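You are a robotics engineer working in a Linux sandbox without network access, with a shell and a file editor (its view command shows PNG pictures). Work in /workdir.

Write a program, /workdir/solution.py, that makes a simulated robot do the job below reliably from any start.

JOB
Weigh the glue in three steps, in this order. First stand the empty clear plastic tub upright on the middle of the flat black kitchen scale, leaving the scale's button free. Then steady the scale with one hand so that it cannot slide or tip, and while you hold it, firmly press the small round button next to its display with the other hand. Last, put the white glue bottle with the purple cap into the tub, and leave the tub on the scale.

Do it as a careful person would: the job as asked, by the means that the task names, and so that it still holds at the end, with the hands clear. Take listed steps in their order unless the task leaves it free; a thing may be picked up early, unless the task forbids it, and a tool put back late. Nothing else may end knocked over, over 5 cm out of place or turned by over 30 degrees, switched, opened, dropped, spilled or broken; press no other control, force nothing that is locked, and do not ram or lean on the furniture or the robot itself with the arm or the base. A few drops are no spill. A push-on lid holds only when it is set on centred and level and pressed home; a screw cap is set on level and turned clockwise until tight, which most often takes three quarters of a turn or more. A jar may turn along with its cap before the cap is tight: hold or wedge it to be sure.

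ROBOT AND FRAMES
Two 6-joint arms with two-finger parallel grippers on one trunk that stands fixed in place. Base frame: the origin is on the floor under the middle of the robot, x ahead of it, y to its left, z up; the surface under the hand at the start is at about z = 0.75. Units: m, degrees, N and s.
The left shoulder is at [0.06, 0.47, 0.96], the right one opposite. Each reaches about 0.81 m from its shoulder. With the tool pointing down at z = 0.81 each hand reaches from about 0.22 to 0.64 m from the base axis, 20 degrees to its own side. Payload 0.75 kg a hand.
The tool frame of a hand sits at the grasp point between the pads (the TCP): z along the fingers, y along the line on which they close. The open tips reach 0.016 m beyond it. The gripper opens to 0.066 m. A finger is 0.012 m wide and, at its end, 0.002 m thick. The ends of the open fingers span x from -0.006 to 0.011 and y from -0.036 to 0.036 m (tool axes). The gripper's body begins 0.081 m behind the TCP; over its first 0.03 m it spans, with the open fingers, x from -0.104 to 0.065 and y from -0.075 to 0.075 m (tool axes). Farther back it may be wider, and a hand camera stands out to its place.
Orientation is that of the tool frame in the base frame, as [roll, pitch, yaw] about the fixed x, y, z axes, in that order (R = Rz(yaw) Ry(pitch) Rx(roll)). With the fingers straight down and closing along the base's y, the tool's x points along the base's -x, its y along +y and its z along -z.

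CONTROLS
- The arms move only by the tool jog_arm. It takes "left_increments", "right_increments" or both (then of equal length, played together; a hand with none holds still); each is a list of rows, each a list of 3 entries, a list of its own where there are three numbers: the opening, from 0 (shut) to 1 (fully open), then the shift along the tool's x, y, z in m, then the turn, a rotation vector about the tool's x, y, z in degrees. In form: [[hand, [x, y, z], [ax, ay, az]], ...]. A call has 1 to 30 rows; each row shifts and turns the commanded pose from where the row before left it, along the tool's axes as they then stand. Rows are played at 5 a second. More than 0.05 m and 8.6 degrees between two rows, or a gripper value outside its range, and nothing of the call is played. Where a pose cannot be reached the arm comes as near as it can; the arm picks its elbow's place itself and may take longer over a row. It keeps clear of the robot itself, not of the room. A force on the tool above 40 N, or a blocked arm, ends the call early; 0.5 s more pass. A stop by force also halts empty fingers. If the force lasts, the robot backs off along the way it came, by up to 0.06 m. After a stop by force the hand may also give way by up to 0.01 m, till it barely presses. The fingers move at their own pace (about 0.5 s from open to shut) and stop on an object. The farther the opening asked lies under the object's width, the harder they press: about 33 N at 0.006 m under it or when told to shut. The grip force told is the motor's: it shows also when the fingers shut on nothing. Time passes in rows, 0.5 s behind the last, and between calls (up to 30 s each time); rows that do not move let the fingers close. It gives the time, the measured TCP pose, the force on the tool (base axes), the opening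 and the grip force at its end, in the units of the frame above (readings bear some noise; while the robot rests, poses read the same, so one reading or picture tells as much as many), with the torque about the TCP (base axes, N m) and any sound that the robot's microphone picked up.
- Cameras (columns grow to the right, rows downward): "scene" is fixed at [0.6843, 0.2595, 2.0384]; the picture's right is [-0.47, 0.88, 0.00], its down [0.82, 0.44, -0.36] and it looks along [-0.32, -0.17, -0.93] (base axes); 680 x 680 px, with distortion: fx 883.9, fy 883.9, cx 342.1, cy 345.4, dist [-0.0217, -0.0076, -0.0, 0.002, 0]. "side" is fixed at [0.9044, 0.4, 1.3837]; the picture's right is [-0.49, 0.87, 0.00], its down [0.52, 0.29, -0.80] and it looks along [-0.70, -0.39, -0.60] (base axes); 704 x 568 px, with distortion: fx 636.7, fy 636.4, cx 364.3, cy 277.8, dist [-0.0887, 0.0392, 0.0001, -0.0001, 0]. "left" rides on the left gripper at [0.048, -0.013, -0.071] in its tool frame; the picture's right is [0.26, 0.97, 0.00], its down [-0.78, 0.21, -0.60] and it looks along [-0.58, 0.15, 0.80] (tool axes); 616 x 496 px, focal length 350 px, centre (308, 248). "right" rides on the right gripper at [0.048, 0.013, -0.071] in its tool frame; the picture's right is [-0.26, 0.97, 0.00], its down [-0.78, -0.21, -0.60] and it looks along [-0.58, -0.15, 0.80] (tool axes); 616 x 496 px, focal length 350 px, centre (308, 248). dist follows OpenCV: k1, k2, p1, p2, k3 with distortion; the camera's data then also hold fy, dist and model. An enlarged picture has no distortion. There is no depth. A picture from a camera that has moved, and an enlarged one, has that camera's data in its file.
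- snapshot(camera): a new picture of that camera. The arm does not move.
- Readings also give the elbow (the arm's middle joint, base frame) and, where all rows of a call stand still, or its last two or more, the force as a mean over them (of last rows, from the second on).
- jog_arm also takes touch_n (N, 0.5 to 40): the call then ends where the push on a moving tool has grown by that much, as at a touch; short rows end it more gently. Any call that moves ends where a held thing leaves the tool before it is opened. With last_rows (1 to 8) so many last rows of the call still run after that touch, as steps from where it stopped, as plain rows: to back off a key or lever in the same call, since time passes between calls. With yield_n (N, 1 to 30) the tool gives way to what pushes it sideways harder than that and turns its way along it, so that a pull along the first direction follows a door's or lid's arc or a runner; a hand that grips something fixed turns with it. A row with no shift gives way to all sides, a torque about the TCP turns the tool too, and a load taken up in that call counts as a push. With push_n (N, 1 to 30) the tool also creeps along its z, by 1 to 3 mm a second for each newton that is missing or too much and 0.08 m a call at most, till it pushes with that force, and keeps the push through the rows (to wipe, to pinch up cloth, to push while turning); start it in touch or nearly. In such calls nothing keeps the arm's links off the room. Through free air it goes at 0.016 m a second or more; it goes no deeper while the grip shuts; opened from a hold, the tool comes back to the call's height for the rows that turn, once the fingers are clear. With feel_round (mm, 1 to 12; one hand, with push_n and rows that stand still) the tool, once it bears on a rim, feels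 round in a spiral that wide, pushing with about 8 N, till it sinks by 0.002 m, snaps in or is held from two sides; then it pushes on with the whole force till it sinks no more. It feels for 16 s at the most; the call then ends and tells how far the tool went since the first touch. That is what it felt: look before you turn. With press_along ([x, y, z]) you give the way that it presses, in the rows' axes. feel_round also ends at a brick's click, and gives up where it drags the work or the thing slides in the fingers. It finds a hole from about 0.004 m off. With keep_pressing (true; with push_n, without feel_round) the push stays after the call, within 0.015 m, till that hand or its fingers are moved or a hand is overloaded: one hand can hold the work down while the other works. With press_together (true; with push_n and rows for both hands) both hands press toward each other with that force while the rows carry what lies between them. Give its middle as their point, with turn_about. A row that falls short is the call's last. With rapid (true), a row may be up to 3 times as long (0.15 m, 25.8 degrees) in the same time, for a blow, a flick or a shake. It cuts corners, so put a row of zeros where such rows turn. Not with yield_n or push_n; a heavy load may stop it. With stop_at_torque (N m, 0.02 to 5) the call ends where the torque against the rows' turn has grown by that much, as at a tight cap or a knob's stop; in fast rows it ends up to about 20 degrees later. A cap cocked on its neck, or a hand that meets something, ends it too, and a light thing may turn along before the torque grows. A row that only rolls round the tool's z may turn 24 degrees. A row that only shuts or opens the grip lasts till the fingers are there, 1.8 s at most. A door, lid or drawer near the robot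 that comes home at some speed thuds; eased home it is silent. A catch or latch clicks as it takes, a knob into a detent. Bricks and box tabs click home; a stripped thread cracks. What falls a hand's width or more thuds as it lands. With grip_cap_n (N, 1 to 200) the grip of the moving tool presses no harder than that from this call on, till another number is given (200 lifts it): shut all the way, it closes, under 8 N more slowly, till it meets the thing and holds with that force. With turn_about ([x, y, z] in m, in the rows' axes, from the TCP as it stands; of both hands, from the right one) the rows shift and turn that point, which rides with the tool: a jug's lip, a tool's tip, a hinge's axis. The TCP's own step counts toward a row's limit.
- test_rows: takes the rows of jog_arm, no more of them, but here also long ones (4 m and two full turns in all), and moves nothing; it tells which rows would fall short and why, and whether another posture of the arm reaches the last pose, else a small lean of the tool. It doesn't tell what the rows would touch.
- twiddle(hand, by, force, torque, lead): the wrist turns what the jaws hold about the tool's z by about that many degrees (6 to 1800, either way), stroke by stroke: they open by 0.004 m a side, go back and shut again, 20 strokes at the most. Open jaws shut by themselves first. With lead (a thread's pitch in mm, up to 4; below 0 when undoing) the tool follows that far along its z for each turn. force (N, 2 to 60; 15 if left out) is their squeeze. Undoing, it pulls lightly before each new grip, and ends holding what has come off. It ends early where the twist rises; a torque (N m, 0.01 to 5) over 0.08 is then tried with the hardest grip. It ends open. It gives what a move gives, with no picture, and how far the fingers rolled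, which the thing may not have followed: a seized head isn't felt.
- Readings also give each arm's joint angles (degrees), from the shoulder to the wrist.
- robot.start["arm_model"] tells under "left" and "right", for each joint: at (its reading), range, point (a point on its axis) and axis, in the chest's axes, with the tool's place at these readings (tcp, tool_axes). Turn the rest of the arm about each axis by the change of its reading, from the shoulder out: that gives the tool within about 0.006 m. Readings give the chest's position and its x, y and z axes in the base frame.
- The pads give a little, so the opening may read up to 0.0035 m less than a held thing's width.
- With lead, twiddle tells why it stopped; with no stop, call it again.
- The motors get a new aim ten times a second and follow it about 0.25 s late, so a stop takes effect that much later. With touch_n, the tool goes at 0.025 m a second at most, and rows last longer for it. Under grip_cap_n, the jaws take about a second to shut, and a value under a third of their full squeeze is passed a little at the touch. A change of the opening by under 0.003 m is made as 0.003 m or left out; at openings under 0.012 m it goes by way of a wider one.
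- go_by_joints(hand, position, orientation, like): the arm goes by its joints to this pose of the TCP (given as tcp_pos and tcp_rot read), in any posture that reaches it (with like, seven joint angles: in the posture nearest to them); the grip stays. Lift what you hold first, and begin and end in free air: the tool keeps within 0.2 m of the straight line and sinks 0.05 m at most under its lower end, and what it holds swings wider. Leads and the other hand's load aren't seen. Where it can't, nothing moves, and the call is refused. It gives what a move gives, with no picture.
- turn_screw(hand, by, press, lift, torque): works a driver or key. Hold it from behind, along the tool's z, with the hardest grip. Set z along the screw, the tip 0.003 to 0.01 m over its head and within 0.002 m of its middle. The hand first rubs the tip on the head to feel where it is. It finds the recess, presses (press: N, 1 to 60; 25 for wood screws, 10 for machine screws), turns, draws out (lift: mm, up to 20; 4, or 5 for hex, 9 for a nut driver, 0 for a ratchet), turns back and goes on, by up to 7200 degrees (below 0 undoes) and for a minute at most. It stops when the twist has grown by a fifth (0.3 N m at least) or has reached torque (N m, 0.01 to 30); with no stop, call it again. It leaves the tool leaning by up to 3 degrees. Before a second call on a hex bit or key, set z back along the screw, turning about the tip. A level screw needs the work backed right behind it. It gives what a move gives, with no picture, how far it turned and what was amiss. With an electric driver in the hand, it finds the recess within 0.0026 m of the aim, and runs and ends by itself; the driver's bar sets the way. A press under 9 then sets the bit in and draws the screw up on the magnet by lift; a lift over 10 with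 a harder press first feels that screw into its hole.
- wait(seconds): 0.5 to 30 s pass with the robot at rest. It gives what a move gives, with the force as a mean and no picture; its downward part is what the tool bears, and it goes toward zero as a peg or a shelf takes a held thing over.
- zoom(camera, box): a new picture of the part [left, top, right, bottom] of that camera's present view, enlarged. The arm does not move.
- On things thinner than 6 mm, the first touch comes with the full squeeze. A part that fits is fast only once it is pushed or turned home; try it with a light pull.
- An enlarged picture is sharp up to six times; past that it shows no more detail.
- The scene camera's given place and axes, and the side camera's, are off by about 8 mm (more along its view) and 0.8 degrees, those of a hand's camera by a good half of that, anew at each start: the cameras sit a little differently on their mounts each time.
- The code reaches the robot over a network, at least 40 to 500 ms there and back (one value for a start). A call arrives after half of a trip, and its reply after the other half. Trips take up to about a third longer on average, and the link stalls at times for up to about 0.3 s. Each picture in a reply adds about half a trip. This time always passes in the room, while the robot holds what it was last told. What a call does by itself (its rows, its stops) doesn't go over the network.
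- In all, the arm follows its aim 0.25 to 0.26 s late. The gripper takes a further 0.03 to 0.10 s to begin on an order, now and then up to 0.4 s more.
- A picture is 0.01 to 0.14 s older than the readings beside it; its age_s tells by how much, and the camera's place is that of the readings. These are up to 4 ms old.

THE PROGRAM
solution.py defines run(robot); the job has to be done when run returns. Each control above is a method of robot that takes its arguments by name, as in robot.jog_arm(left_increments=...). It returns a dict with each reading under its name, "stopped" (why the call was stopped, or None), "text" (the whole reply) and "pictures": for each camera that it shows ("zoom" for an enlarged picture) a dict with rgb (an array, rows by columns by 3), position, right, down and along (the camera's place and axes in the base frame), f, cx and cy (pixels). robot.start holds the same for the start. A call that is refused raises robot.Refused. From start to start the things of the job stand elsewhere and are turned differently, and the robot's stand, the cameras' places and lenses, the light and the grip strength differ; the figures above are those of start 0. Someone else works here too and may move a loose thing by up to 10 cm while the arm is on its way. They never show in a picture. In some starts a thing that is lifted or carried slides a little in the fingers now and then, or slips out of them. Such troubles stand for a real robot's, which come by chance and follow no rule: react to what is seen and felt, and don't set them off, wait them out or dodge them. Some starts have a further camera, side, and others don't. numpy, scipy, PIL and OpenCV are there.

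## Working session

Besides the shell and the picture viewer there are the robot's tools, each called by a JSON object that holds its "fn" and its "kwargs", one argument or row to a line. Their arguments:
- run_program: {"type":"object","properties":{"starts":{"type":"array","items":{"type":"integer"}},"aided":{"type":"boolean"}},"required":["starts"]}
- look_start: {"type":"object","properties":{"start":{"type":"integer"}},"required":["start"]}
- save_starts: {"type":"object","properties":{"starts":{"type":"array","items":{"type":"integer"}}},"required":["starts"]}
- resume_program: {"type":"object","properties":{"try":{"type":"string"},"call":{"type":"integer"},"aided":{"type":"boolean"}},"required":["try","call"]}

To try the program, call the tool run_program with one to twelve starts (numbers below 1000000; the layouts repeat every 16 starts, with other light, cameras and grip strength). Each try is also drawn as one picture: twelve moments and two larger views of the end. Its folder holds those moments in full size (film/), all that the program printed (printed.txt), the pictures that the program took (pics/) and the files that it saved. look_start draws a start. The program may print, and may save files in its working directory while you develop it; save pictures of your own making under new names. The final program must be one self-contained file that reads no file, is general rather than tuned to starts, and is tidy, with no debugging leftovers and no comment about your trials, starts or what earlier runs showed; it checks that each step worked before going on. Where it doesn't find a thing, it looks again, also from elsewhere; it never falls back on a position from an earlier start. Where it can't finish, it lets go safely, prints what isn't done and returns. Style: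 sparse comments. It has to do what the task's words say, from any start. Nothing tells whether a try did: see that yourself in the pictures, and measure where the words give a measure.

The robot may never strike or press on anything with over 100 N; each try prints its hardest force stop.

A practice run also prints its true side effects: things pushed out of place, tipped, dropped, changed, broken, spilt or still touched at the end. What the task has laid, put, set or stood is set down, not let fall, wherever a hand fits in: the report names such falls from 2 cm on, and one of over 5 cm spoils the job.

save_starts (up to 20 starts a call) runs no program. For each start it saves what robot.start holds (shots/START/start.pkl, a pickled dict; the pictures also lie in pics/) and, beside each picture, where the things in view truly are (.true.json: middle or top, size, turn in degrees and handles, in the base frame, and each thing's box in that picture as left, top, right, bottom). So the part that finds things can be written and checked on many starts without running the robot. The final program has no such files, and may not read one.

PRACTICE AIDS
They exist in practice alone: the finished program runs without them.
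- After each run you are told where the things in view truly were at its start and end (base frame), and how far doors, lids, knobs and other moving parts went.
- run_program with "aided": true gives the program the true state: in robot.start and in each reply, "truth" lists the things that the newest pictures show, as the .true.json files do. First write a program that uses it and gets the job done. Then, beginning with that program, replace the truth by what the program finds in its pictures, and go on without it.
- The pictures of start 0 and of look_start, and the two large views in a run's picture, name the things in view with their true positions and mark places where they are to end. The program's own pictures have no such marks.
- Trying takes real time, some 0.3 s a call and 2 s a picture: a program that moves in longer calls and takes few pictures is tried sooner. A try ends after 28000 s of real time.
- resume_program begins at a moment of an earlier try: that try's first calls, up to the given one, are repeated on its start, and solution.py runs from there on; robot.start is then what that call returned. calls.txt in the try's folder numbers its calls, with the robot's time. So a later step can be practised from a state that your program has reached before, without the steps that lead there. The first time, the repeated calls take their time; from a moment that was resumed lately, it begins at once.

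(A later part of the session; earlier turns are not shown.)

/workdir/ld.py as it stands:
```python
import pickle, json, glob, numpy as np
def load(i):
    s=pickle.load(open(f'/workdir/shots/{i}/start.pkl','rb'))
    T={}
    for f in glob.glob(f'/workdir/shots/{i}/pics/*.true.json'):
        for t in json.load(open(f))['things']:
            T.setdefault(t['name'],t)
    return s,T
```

View /workdir/m0.png

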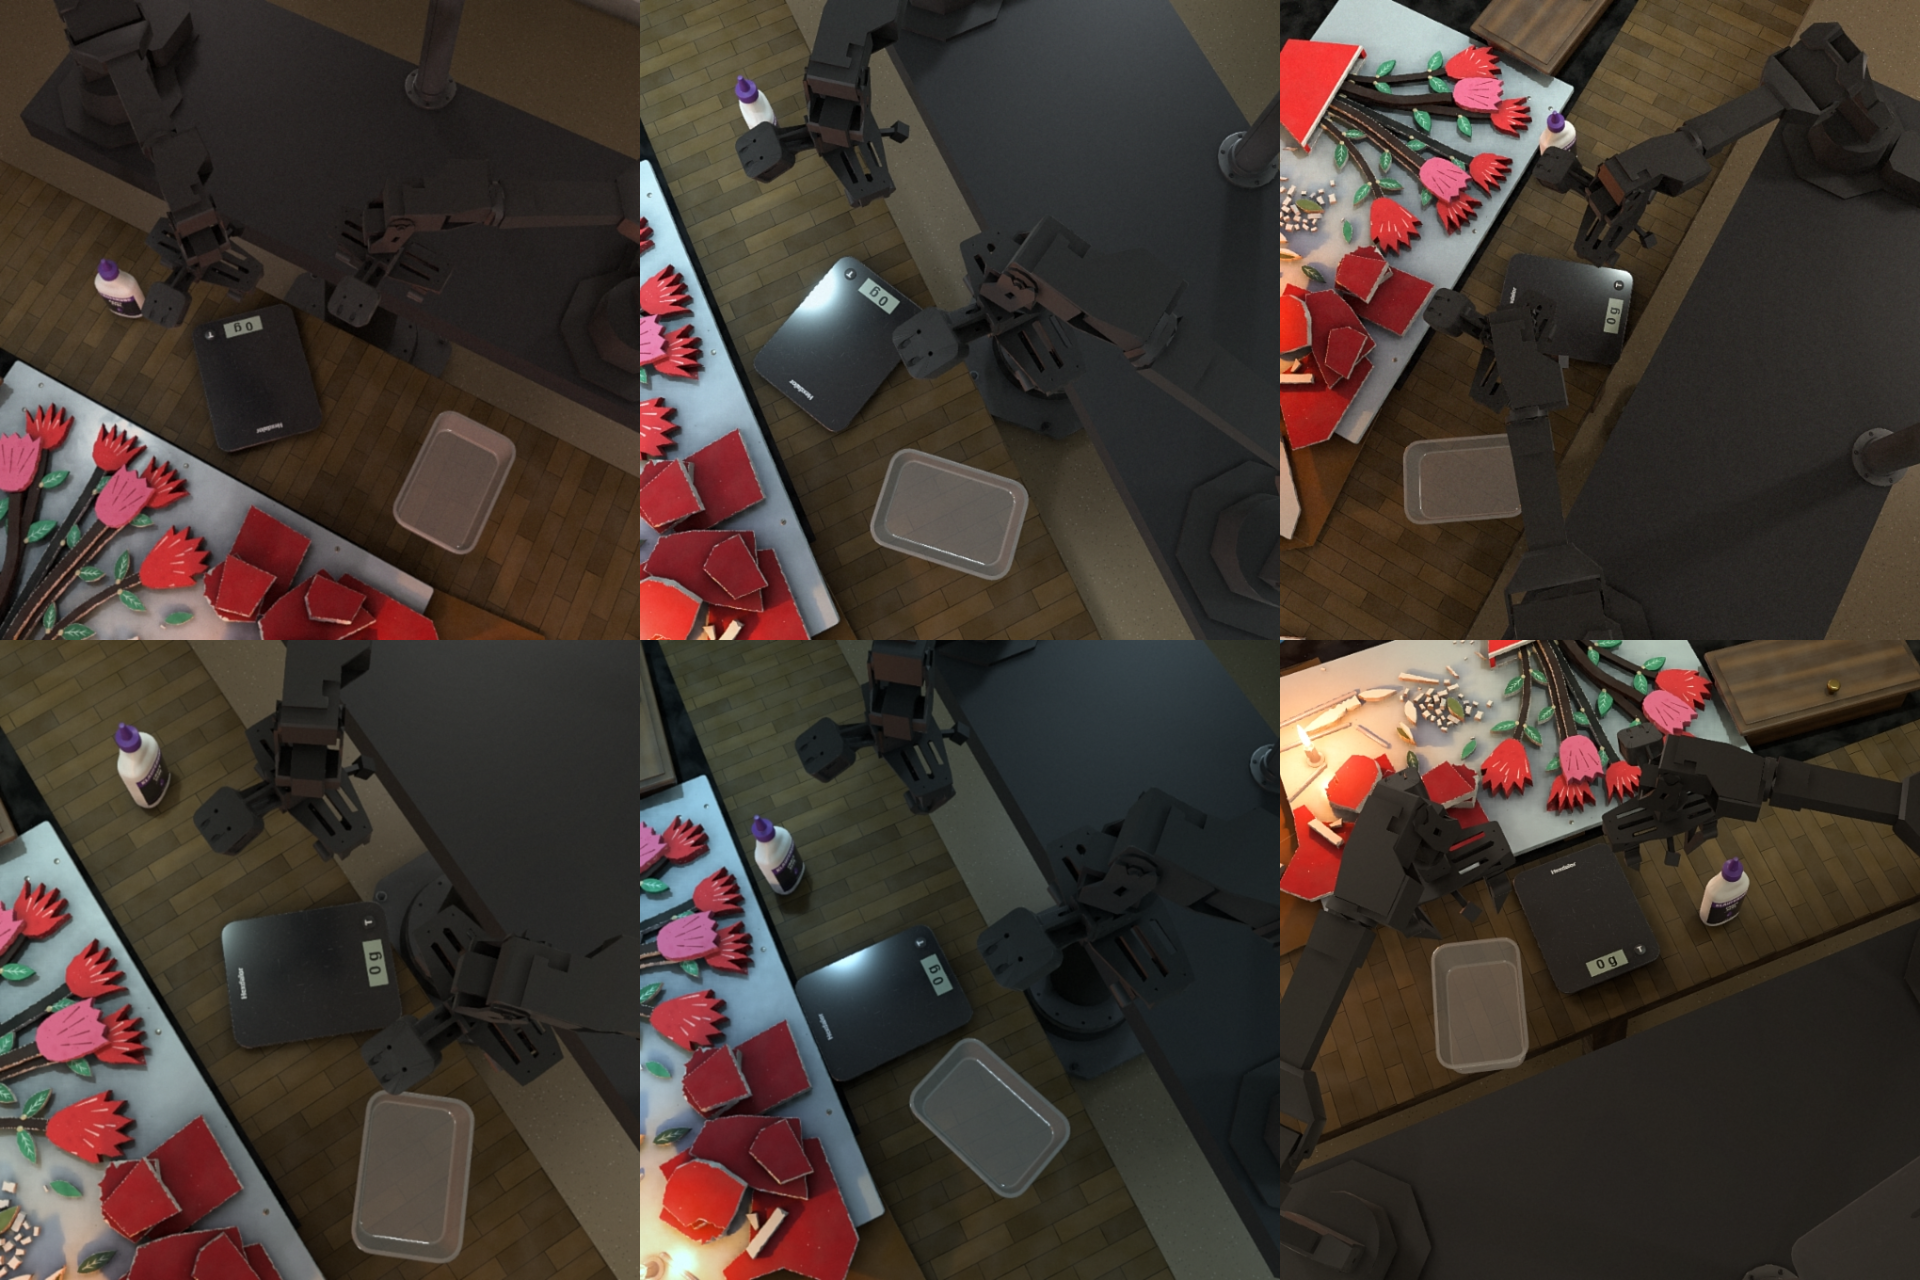

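View /workdir/m1.png

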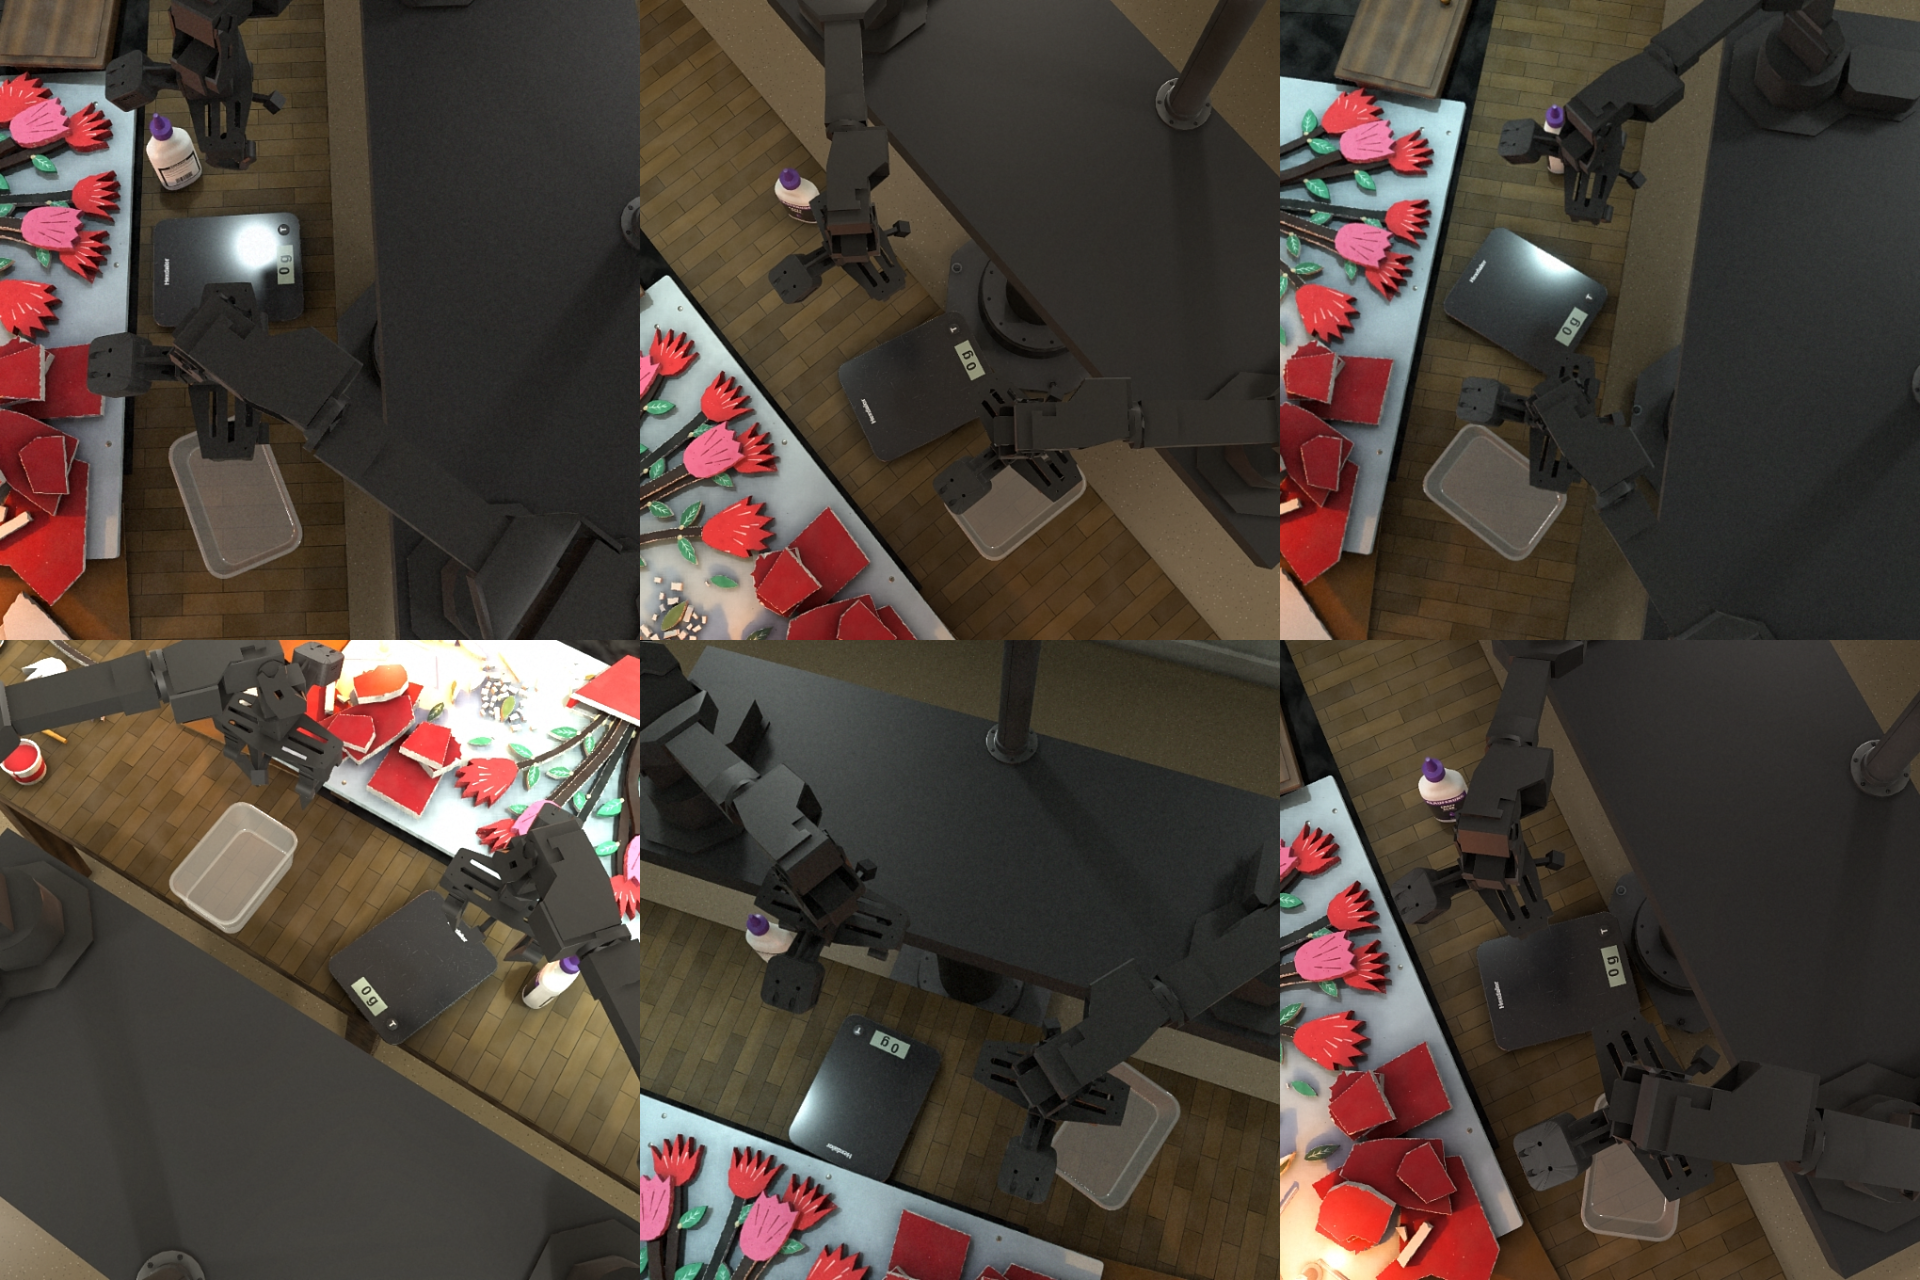

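View /workdir/m2.png

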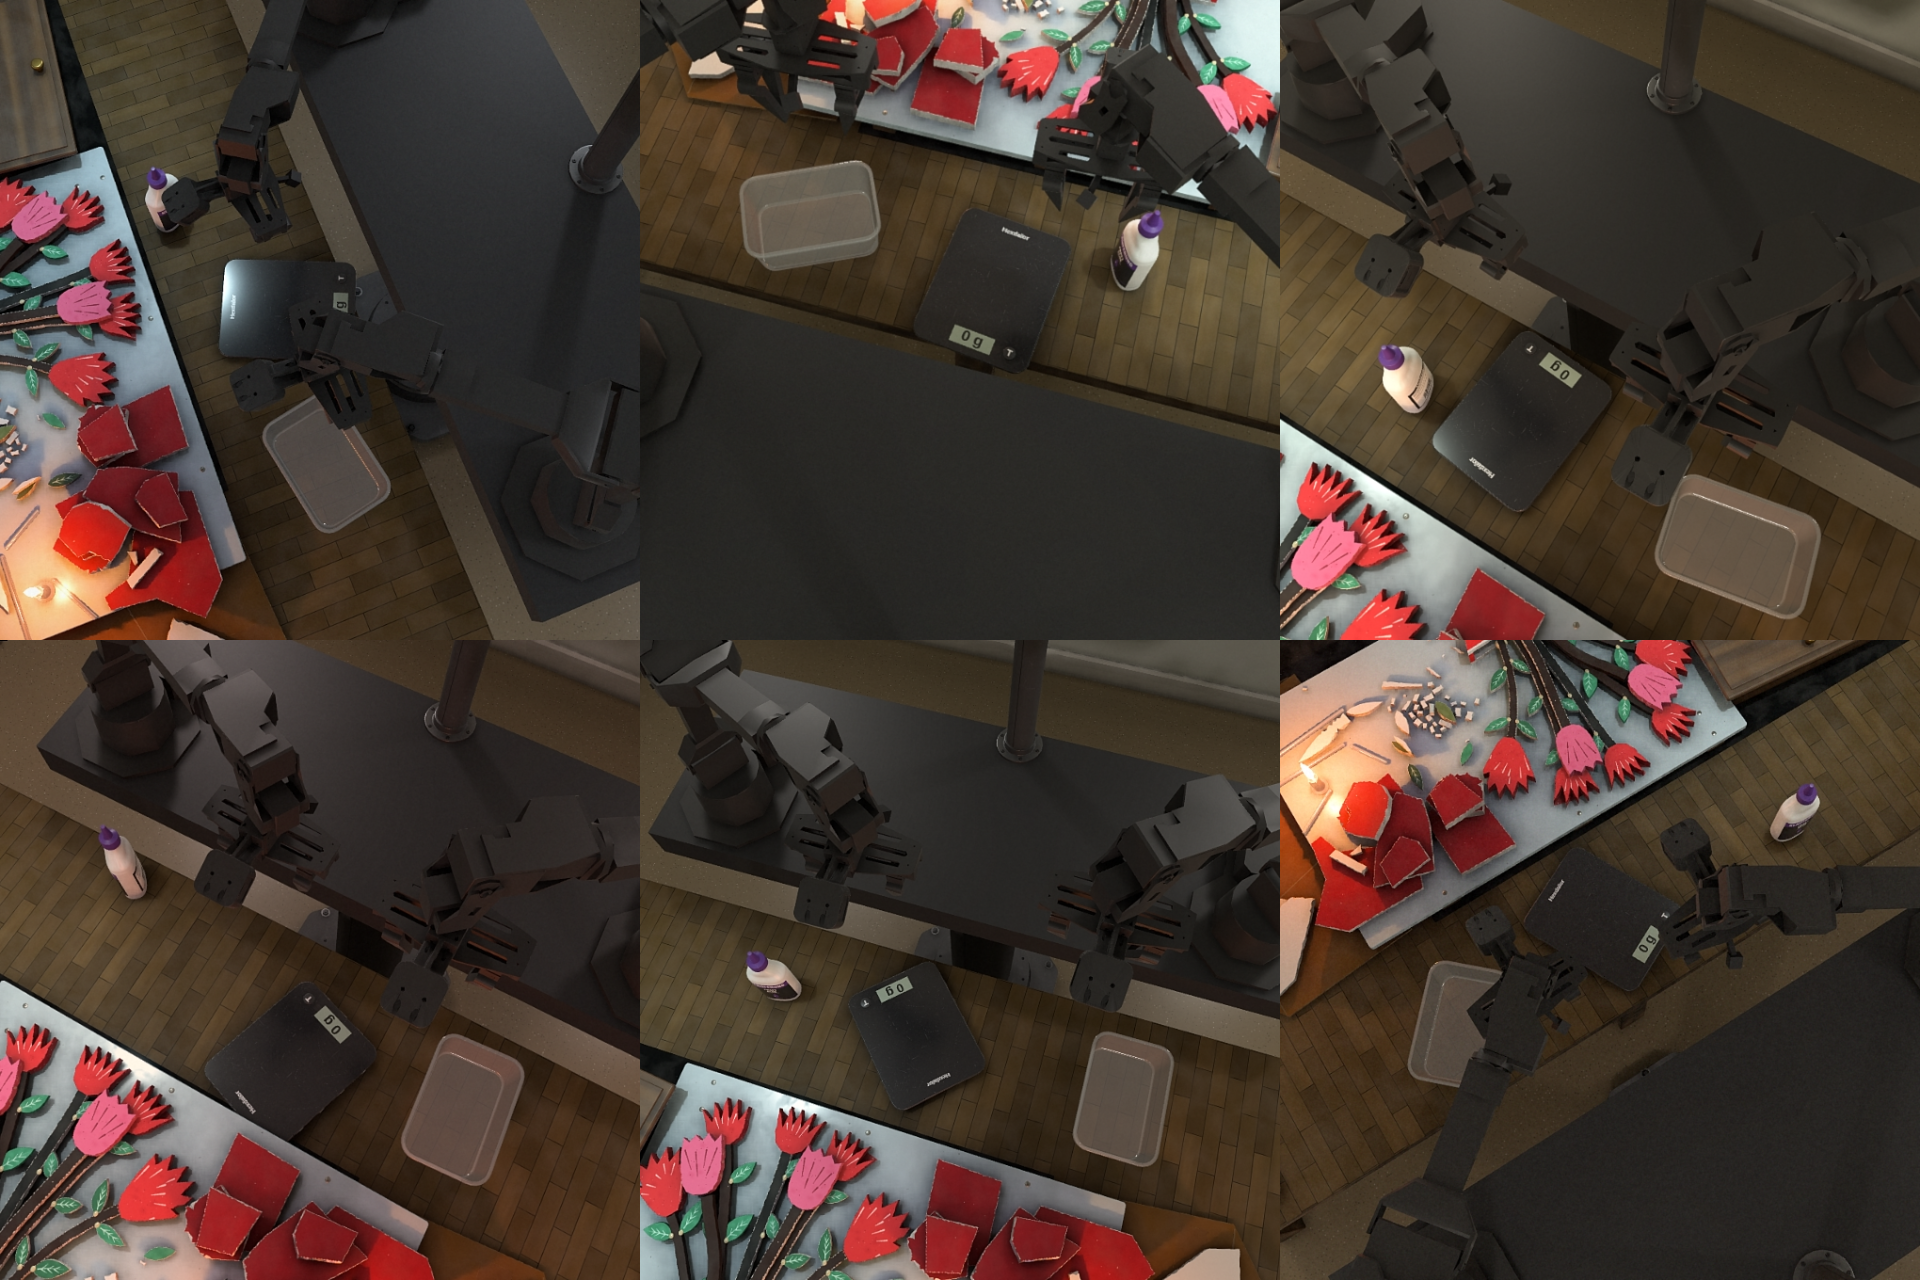

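```bash
cd /workdir; python3 -c "
from ld import *
import cv2
ims=[cv2.resize(load(i)[0]['pictures']['side']['rgb'],(480,387)) for i in range(16)]
M=np.vstack([np.hstack(ims[k*4:k*4+4]) for k in range(4)])
cv2.imwrite('m0.png',M[...,::-1])
ims=[cv2.resize(load(i)[0]['pictures']['left']['rgb'],(480,387)) for i in range(16)]
M=np.vstack([np.hstack(ims[k*4:k*4+4]) for k in range(4)])
cv2.imwrite('m1.png',M[...,::-1])
ims=[cv2.resize(load(i)[0]['pictures']['right']['rgb'],(480,387)) for i in range(16)]
M=np.vstack([np.hstack(ims[k*4:k*4+4]) for k in range(4)])
cv2.imwrite('m2.png',M[...,::-1])
for i in range(20):
    s=load(i)[0]
    print(i,[(c,p['rgb'].shape,round(p['f']),p.get('dist') is not None) for c,p in s['pictures'].items()], s['pictures']['side']['position'])
"
```

```text
0 [('scene', (680, 680, 3), 884, True), ('right', (496, 616, 3), 350, False), ('left', (496, 616, 3), 350, False), ('side', (568, 704, 3), 637, True)] [0.9044 0.4    1.3837]
1 [('scene', (680, 680, 3), 760, True), ('right', (496, 616, 3), 350, False), ('left', (496, 616, 3), 350, False), ('side', (568, 704, 3), 591, True)] [ 0.9594 -0.0926  1.5589]
2 [('scene', (680, 680, 3), 896, True), ('right', (496, 616, 3), 350, False), ('left', (496, 616, 3), 350, False), ('side', (568, 704, 3), 532, True)] [ 0.7659 -0.4069  1.5011]
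3 [('scene', (680, 680, 3), 831, True), ('right', (496, 616, 3), 350, False), ('left', (496, 616, 3), 350, False), ('side', (568, 704, 3), 652, True)] [0.8137 0.5408 1.4027]
4 [('scene', (680, 680, 3), 716, True), ('right', (496, 616, 3), 350, False), ('left', (496, 616, 3), 350, False), ('side', (568, 704, 3), 712, True)] [1.0595 0.6709 1.6699]
5 [('scene', (680, 680, 3), 901, True), ('right', (496, 616, 3), 350, False), ('left', (496, 616, 3), 350, False), ('side', (568, 704, 3), 674, True)] [0.8414 0.0338 1.4663]
6 [('scene', (680, 680, 3), 755, True), ('right', (496, 616, 3), 350, False), ('left', (496, 616, 3), 350, False), ('side', (568, 704, 3), 650, True)] [0.8798 0.5087 1.3951]
7 [('scene', (680, 680, 3), 901, True), ('right', (496, 616, 3), 350, False), ('left', (496, 616, 3), 350, False), ('side', (568, 704, 3), 712, True)] [ 0.916  -0.6385  2.2052]
8 [('scene', (680, 680, 3), 901, True), ('right', (496, 616, 3), 350, False), ('left', (496, 616, 3), 350, False), ('side', (568, 704, 3), 609, True)] [0.9843 0.1551 1.4039]
9 [('scene', (680, 680, 3), 696, True), ('right', (496, 616, 3), 350, False), ('left', (496, 616, 3), 350, False), ('side', (568, 704, 3), 712, True)] [1.0371 0.5012 1.6638]
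10 [('scene', (680, 680, 3), 671, True), ('right', (496, 616, 3), 350, False), ('left', (496, 616, 3), 350, False), ('side', (568, 704, 3), 712, True)] [0.8095 0.6804 1.8249]
11 [('scene', (680, 680, 3), 743, True), ('right', (496, 616, 3), 350, False), ('left', (496, 616, 3), 350, False), ('side', (568, 704, 3), 656, True)] [0.4822 0.7686 1.4317]
12 [('scene', (680, 680, 3), 901, True), ('right', (496, 616, 3), 350, False), ('left', (496, 616, 3), 350, False), ('side', (568, 704, 3), 557, True)] [ 0.7141 -0.4162  1.4762]
13 [('scene', (680, 680, 3), 768, True), ('right', (496, 616, 3), 350, False), ('left', (496, 616, 3), 350, False), ('side', (568, 704, 3), 633, True)] [0.9304 0.1904 1.3518]
14 [('scene', (680, 680, 3), 726, True), ('right', (496, 616, 3), 350, False), ('left', (496, 616, 3), 350, False), ('side', (568, 704, 3), 712, True)] [ 0.854  -0.3097  1.8074]
15 [('scene', (680, 680, 3), 676, True), ('right', (496, 616, 3), 350, False), ('left', (496, 616, 3), 350, False), ('side', (568, 704, 3), 550, True)] [ 0.3584 -0.7258  1.3961]
16 [('scene', (680, 680, 3), 616, True), ('right', (496, 616, 3), 350, False), ('left', (496, 616, 3), 350, False), ('side', (568, 704, 3), 550, True)] [ 0.5644 -0.5441  1.4652]
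17 [('scene', (680, 680, 3), 901, True), ('right', (496, 616, 3), 350, False), ('left', (496, 616, 3), 350, False), ('side', (568, 704, 3), 712, True)] [0.6384 0.5708 1.5071]
18 [('scene', (680, 680, 3), 706, True), ('right', (496, 616, 3), 350, False), ('left', (496, 616, 3), 350, False), ('side', (568, 704, 3), 605, True)] [0.8576 0.4659 1.4939]
19 [('scene', (680, 680, 3), 867, True), ('right', (496, 616, 3), 350, False), ('left', (496, 616, 3), 350, False), ('side', (568, 704, 3), 574, True)] [0.8076 0.0703 1.6559]
```

View /workdir/m0.png

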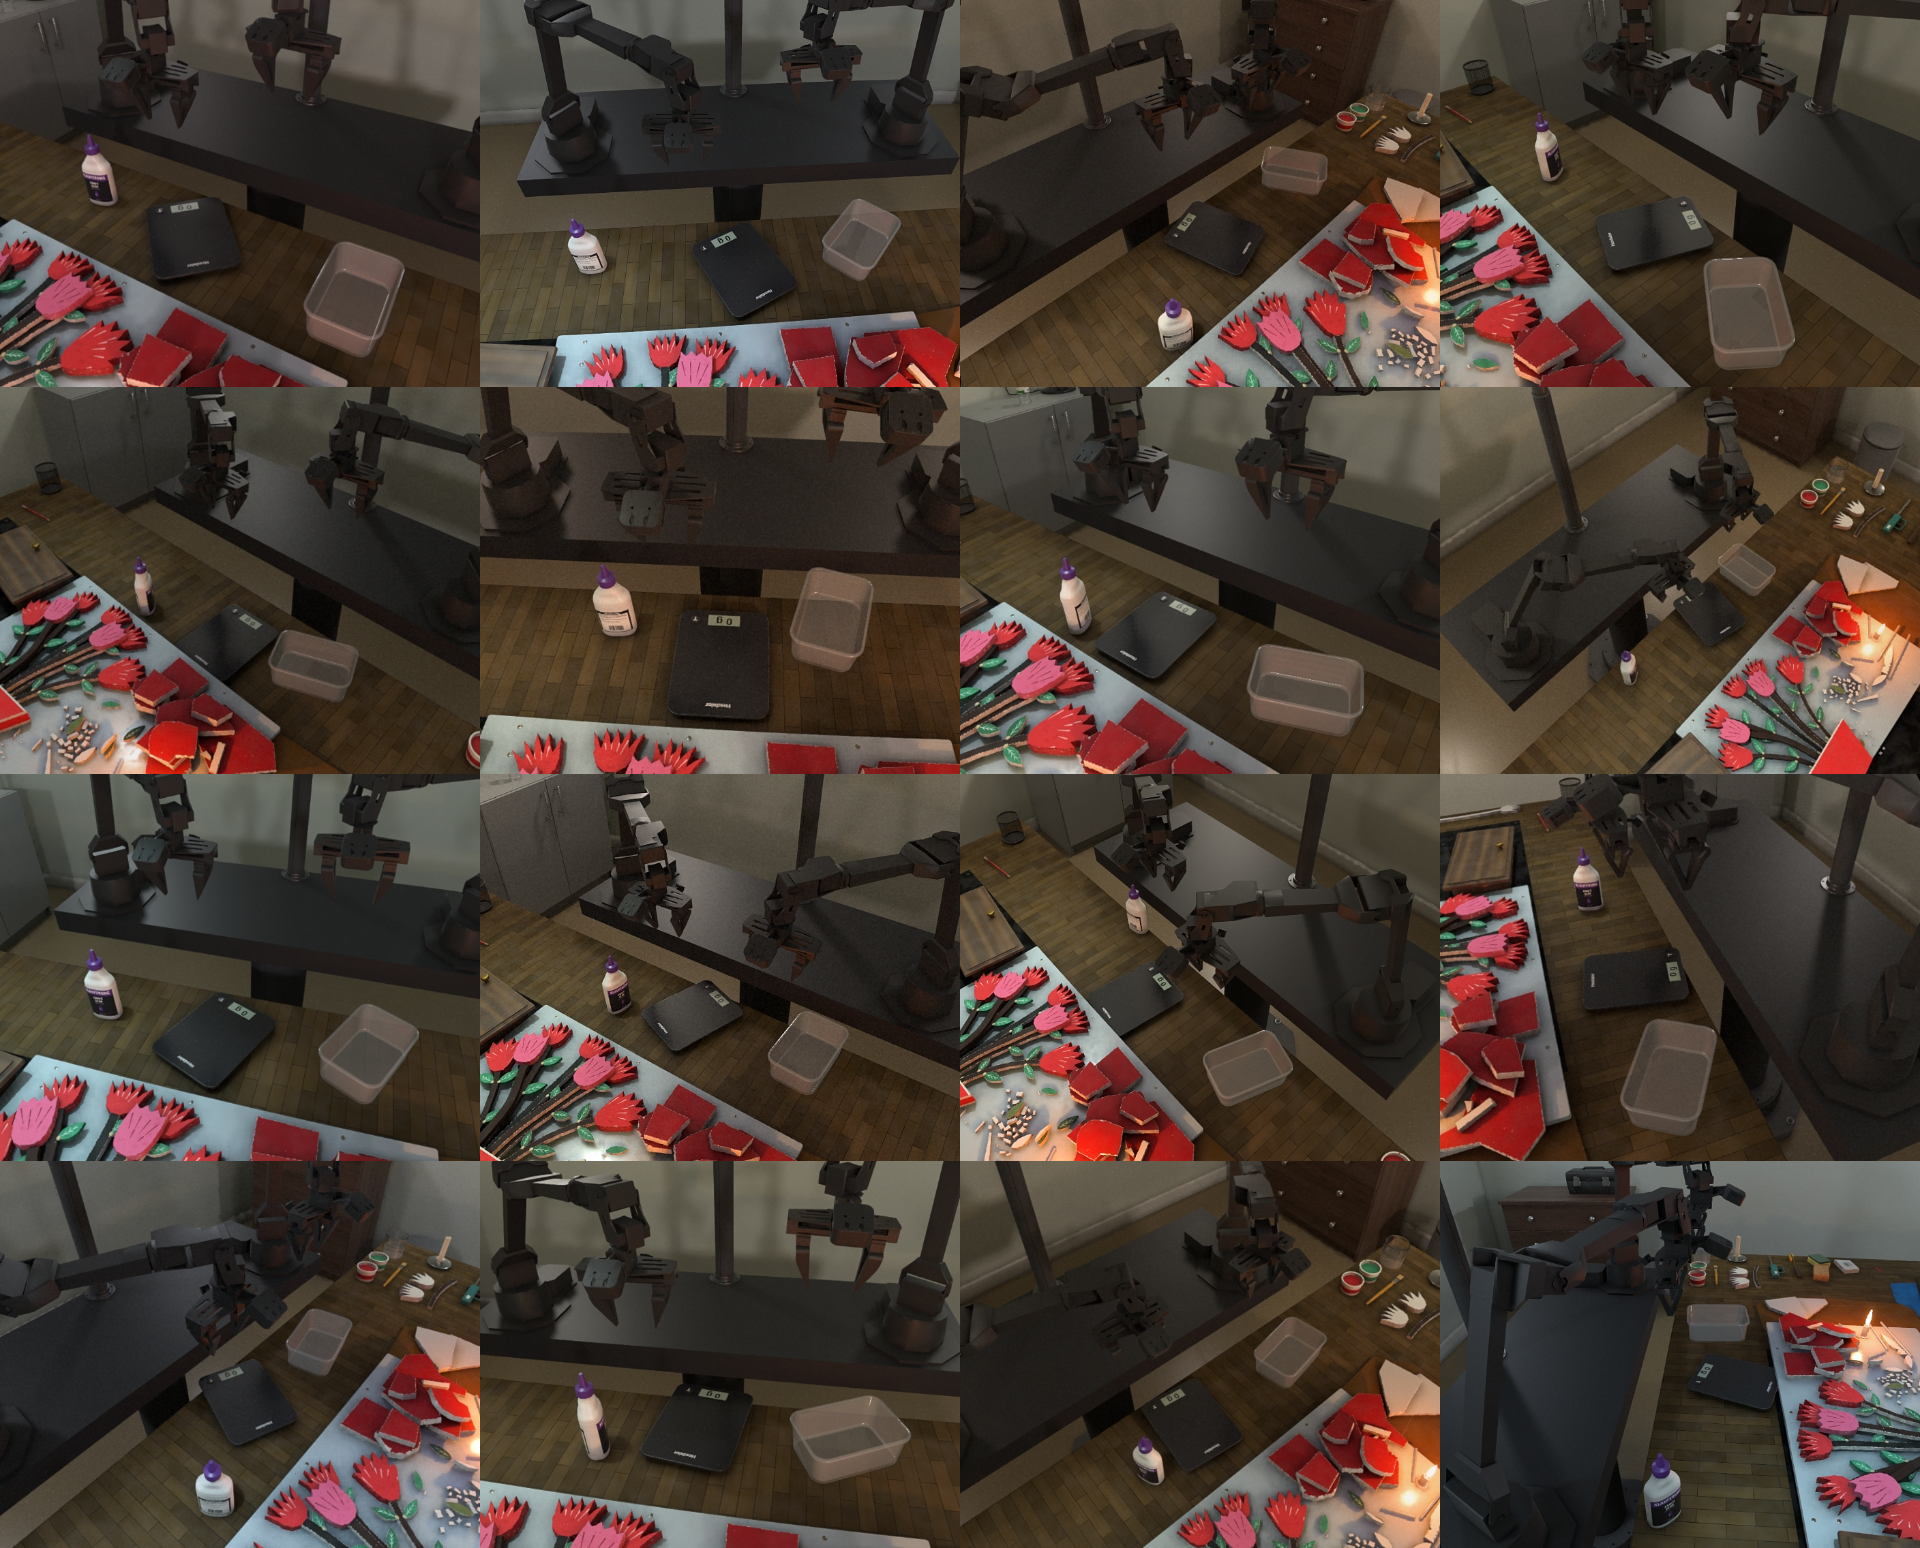

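View /workdir/m2.png

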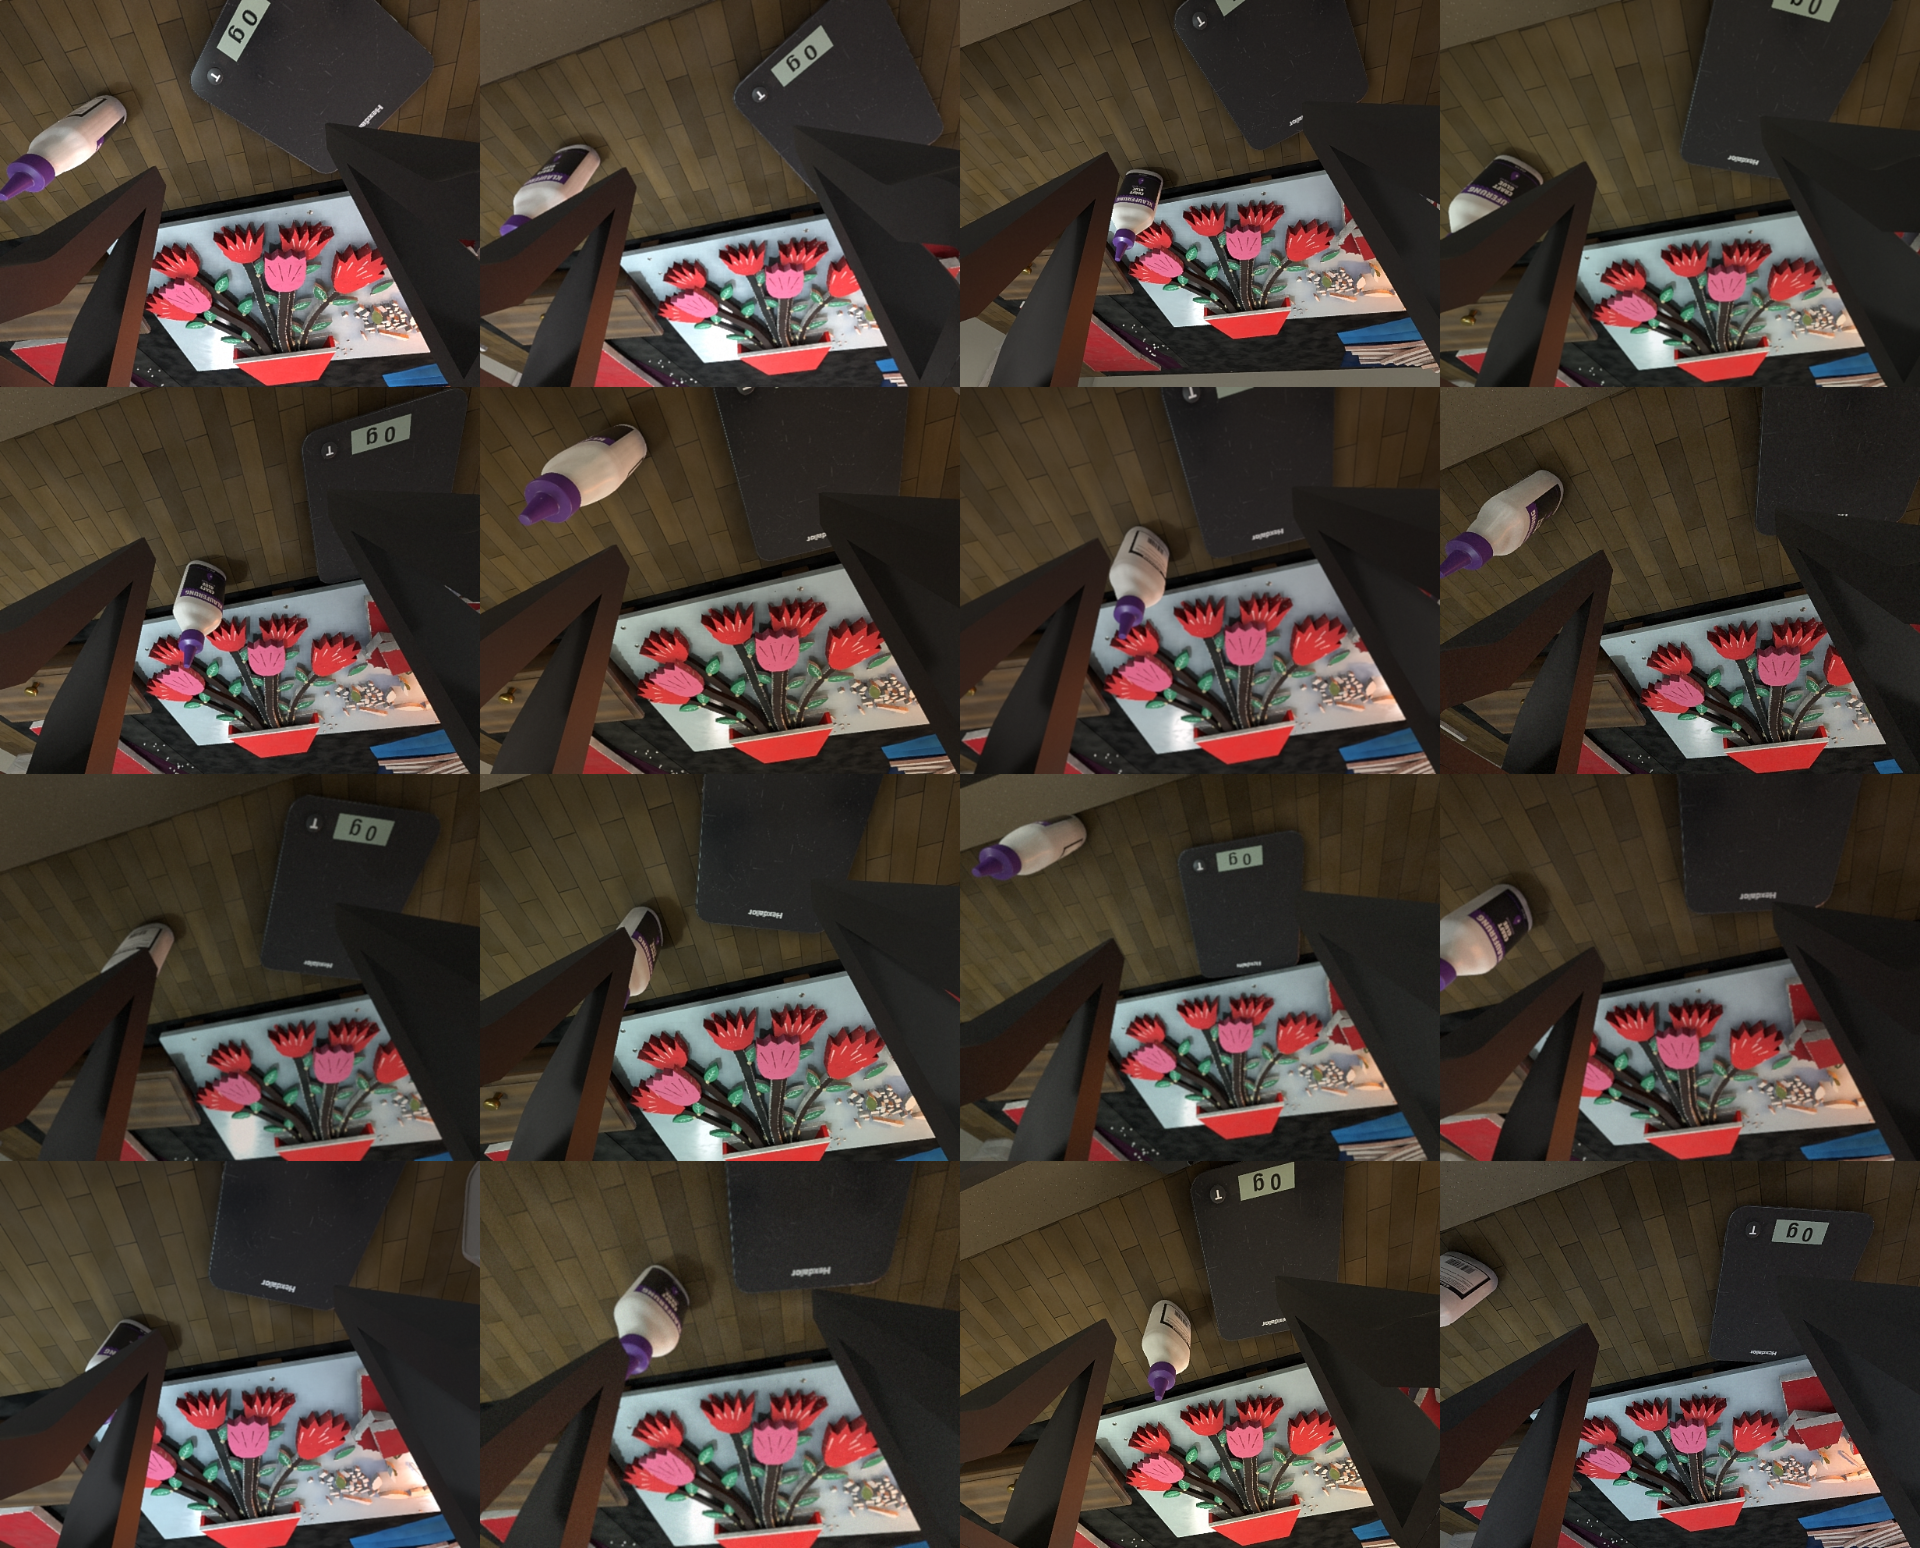

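```bash
cd /workdir; cat > solution.py <<'E'
import numpy as np, pickle, time
def proj(p,X):
    d=np.array(X)-p['position']
    return np.array([p['cx']+p['f']*d@p['right']/(d@p['along']), p['cy']+p['f']*d@p['down']/(d@p['along'])])
def show(r):
    print({k:v for k,v in r.items() if k not in('pictures','text','truth','arm_model')}); print(r['text']); print({c:{a:(b if a!='rgb' else b.shape) for a,b in p.items()} for c,p in r['pictures'].items()}); print('----')
def run(robot):
    s=robot.start
    print([m for m in dir(robot) if not m.startswith('_')])
    T={t['name']:t for t in s['truth']}
    for cam in ['scene','side']:
        for n,h in [('scrap tub',0.14),('kitchen scale',0.16),('glue bottle',0.11)]:
            p=s['pictures'][cam]
            c=proj(p,T[n]['centre']); r=h*p['f']/np.linalg.norm(np.array(T[n]['centre'])-p['position'])
            z=robot.zoom(camera=cam,box=[int(c[0]-r),int(c[1]-r),int(c[0]+r),int(c[1]+r)])
            show(z)
    r=robot.jog_arm(left_increments=[[1,[0,0,-0.01],[0,0,0]]]*3); show(r)
    r=robot.jog_arm(left_increments=[[1,[0,0,0],[0,0,0]]]*3); show(r)
    r=robot.jog_arm(left_increments=[[1,[0,0,0],[0,0,0]]]*3); show(r)
    r=robot.jog_arm(right_increments=[[0,[0,0,0],[0,0,0]]]*3); show(r)
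    r=robot.test_rows(right_increments=[[0,[0.12,0,0],[0,0,0]],[0,[0,0,0.2],[0,0,0]]]); show(r)
    r=robot.test_rows(right_increments=[[0,[0,0.2,0],[0,0,0]]]); show(r)
    r=robot.test_rows(right_increments=[[0,[0,0,-0.05],[0,0,0]]]); show(r)
    r=robot.go_by_joints(hand='left',position=[0.3,0.45,1.05],orientation=[180,0,180]); show(r)
    r=robot.wait(seconds=0.5); show(r)
    r=robot.snapshot(camera='left'); show(r)
    r=robot.snapshot(camera='side'); show(r)
    print(r.get('truth'))
E
```

```text
(no output)
```

{"fn": "run_program", "kwargs": {
  "starts": [0],
  "aided": true
}}

```text
start 0: the program ran to its end; ended at 14 s after 17 calls; force stops 0; side effects: none; picture: runs/002_start0/film.png
truly, at the start (base frame, m): scrap tub middle [0.39, 0.328, 0.785], turned -180.0 degrees; kitchen scale pan top [0.389, -0.01, 0.768], turned -46.0 degrees; kitchen scale middle [0.376, -0.022, 0.759], turned -46.0 degrees; kitchen scale tare button middle [0.352, -0.121, 0.769], slid to -0.0 (shut 0.0, open 0.002); glue bottle middle [0.367, -0.275, 0.837], turned 103.0 degrees; foam flower middle [0.756, -0.067, 0.791], turned 90.0 degrees; foam flower middle [0.759, -0.146, 0.791], turned 90.0 degrees; foam tulip middle [0.771, -0.095, 0.807], turned 90.0 degrees; foam offcut middle [0.628, 0.133, 0.789], turned 2.0 degrees; foam offcut middle [0.672, 0.128, 0.823], turned 94.0 degrees; foam flower middle [0.761, -0.224, 0.791], turned 90.0 degrees; foam offcut middle [0.681, 0.122, 0.806], turned 67.0 degrees; foam flower middle [0.785, -0.016, 0.791], turned 90.0 degrees
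truly, at the end (base frame, m): scrap tub middle [0.39, 0.328, 0.785], turned -180.0 degrees; kitchen scale pan top [0.389, -0.01, 0.768], turned -46.0 degrees; kitchen scale middle [0.376, -0.022, 0.759], turned -46.0 degrees; kitchen scale tare button middle [0.352, -0.121, 0.769], slid to -0.0 (shut 0.0, open 0.002); glue bottle middle [0.367, -0.275, 0.837], turned 103.0 degrees; pot of red poster paint middle [0.3, 0.71, 0.771], turned 90.0 degrees; foam flower middle [0.756, -0.067, 0.791], turned 90.0 degrees; foam flower middle [0.759, -0.146, 0.791], turned 90.0 degrees; foam tulip middle [0.771, -0.095, 0.807], turned 90.0 degrees; foam offcut middle [0.628, 0.133, 0.789], turned 2.0 degrees; unpainted foam flower head middle [0.47, 0.711, 0.759], turned 104.0 degrees; foam offcut middle [0.672, 0.128, 0.823], turned 94.0 degrees; foam sheet offcut middle [0.624, 0.481, 0.766], turned 102.0 degrees; foam flower middle [0.761, -0.224, 0.791], turned 90.0 degrees; foam offcut middle [0.681, 0.122, 0.806], turned 67.0 degrees; foam offcut middle [0.629, 0.251, 0.819], turned 96.0 degrees
truly, parts that move: kitchen scale tare button slides from 0 (shut) to 2 (open) mm: -0 at the start, -0 to -0 on the way, -0 at the end
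0.5956]), 'f': 636.7, 'cx': 364.3, 'cy': 277.8, 'fy': 636.4, 'dist': array([-0.0887,  0.0392,  0.0001, -0.0001,  0.    ]), 'model': 'radial', 'age_s': 0.057, 'rgb': (568, 704, 3)}}
----
[{'name': 'scrap tub', 'centre': [0.39, 0.328, 0.785], 'size': [0.19, 0.13, 0.07], 'yaw': -180.0, 'tilt': 0, 'foot_top_z': [0.75, 0.82]}, {'name': 'kitchen scale pan', 'top': [0.389, -0.01, 0.768], 'size': [0.146, 0.14], 'yaw': -46.0}, {'name': 'kitchen scale', 'centre': [0.376, -0.022, 0.759], 'size': [0.17, 0.22, 0.018], 'yaw': -46.0, 'tilt': 0, 'foot_top_z': [0.75, 0.768]}, {'name': 'kitchen scale tare button', 'centre': [0.352, -0.121, 0.769], 'handles': [[0.352, -0.121, 0.771]], 'moves': 'slides', 'axis': [0.0, 0.0, -1.0], 'now': -0.0, 'shut_open': [0.0, 0.002]}, {'name': 'glue bottle', 'centre': [0.367, -0.275, 0.837], 'size': [0.066, 0.042, 0.175], 'yaw': 103.0, 'tilt': 0, 'foot_top_z': [0.75, 0.925]}, {'name': 'pot of red poster paint', 'centre': [0.3, 0.71, 0.771], 'size': [0.07, 0.07, 0.043], 'yaw': 90.0, 'tilt': 0, 'foot_top_z': [0.75, 0.793]}, {'name': 'foam flower', 'centre': [0.756, -0.067, 0.791], 'size': [0.112, 0.388, 0.018], 'yaw': 90.0, 'tilt': 0, 'foot_top_z': [0.782, 0.8]}, {'name': 'foam flower', 'centre': [0.759, -0.146, 0.791], 'size': [0.077, 0.413, 0.018], 'yaw': 90.0, 'tilt': 0, 'foot_top_z': [0.782, 0.8]}, {'name': 'foam tulip', 'centre': [0.771, -0.095, 0.807], 'size': [0.078, 0.347, 0.014], 'yaw': 90.0, 'tilt': 0, 'foot_top_z': [0.8, 0.814]}, {'name': 'foam offcut', 'centre': [0.628, 0.133, 0.789], 'size': [0.142, 0.103, 0.015], 'yaw': 2.0, 'tilt': 0, 'foot_top_z': [0.782, 0.797]}, {'name': 'unpainted foam flower head', 'centre': [0.47, 0.711, 0.759], 'size': [0.082, 0.076, 0.018], 'yaw': 104.0, 'tilt': 0, 'foot_top_z': [0.75, 0.768]}, {'name': 'foam offcut',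 'centre': [0.672, 0.128, 0.823], 'size': [0.076, 0.073, 0.016], 'yaw': 94.0, 'tilt': 0, 'foot_top_z': [0.815, 0.831]}, {'name': 'foam sheet offcut', 'centre': [0.624, 0.481, 0.766], 'size': [0.164, 0.112, 0.012], 'yaw': 102.0, 'tilt': 8, 'foot_top_z': [0.749, 0.783]}, {'name': 'foam flower', 'centre': [0.761, -0.224, 0.791], 'size': [0.156, 0.385, 0.018], 'yaw': 90.0, 'tilt': 0, 'foot_top_z': [0.782, 0.8]}, {'name': 'foam offcut', 'centre': [0.681, 0.122, 0.806], 'size': [0.099, 0.073, 0.018], 'yaw': 67.0, 'tilt': 0, 'foot_top_z': [0.797, 0.815]}, {'name': 'foam offcut', 'centre': [0.629, 0.251, 0.819], 'size': [0.079, 0.058, 0.016], 'yaw': 96.0, 'tilt': 13, 'foot_top_z': [0.802, 0.836]}]
```

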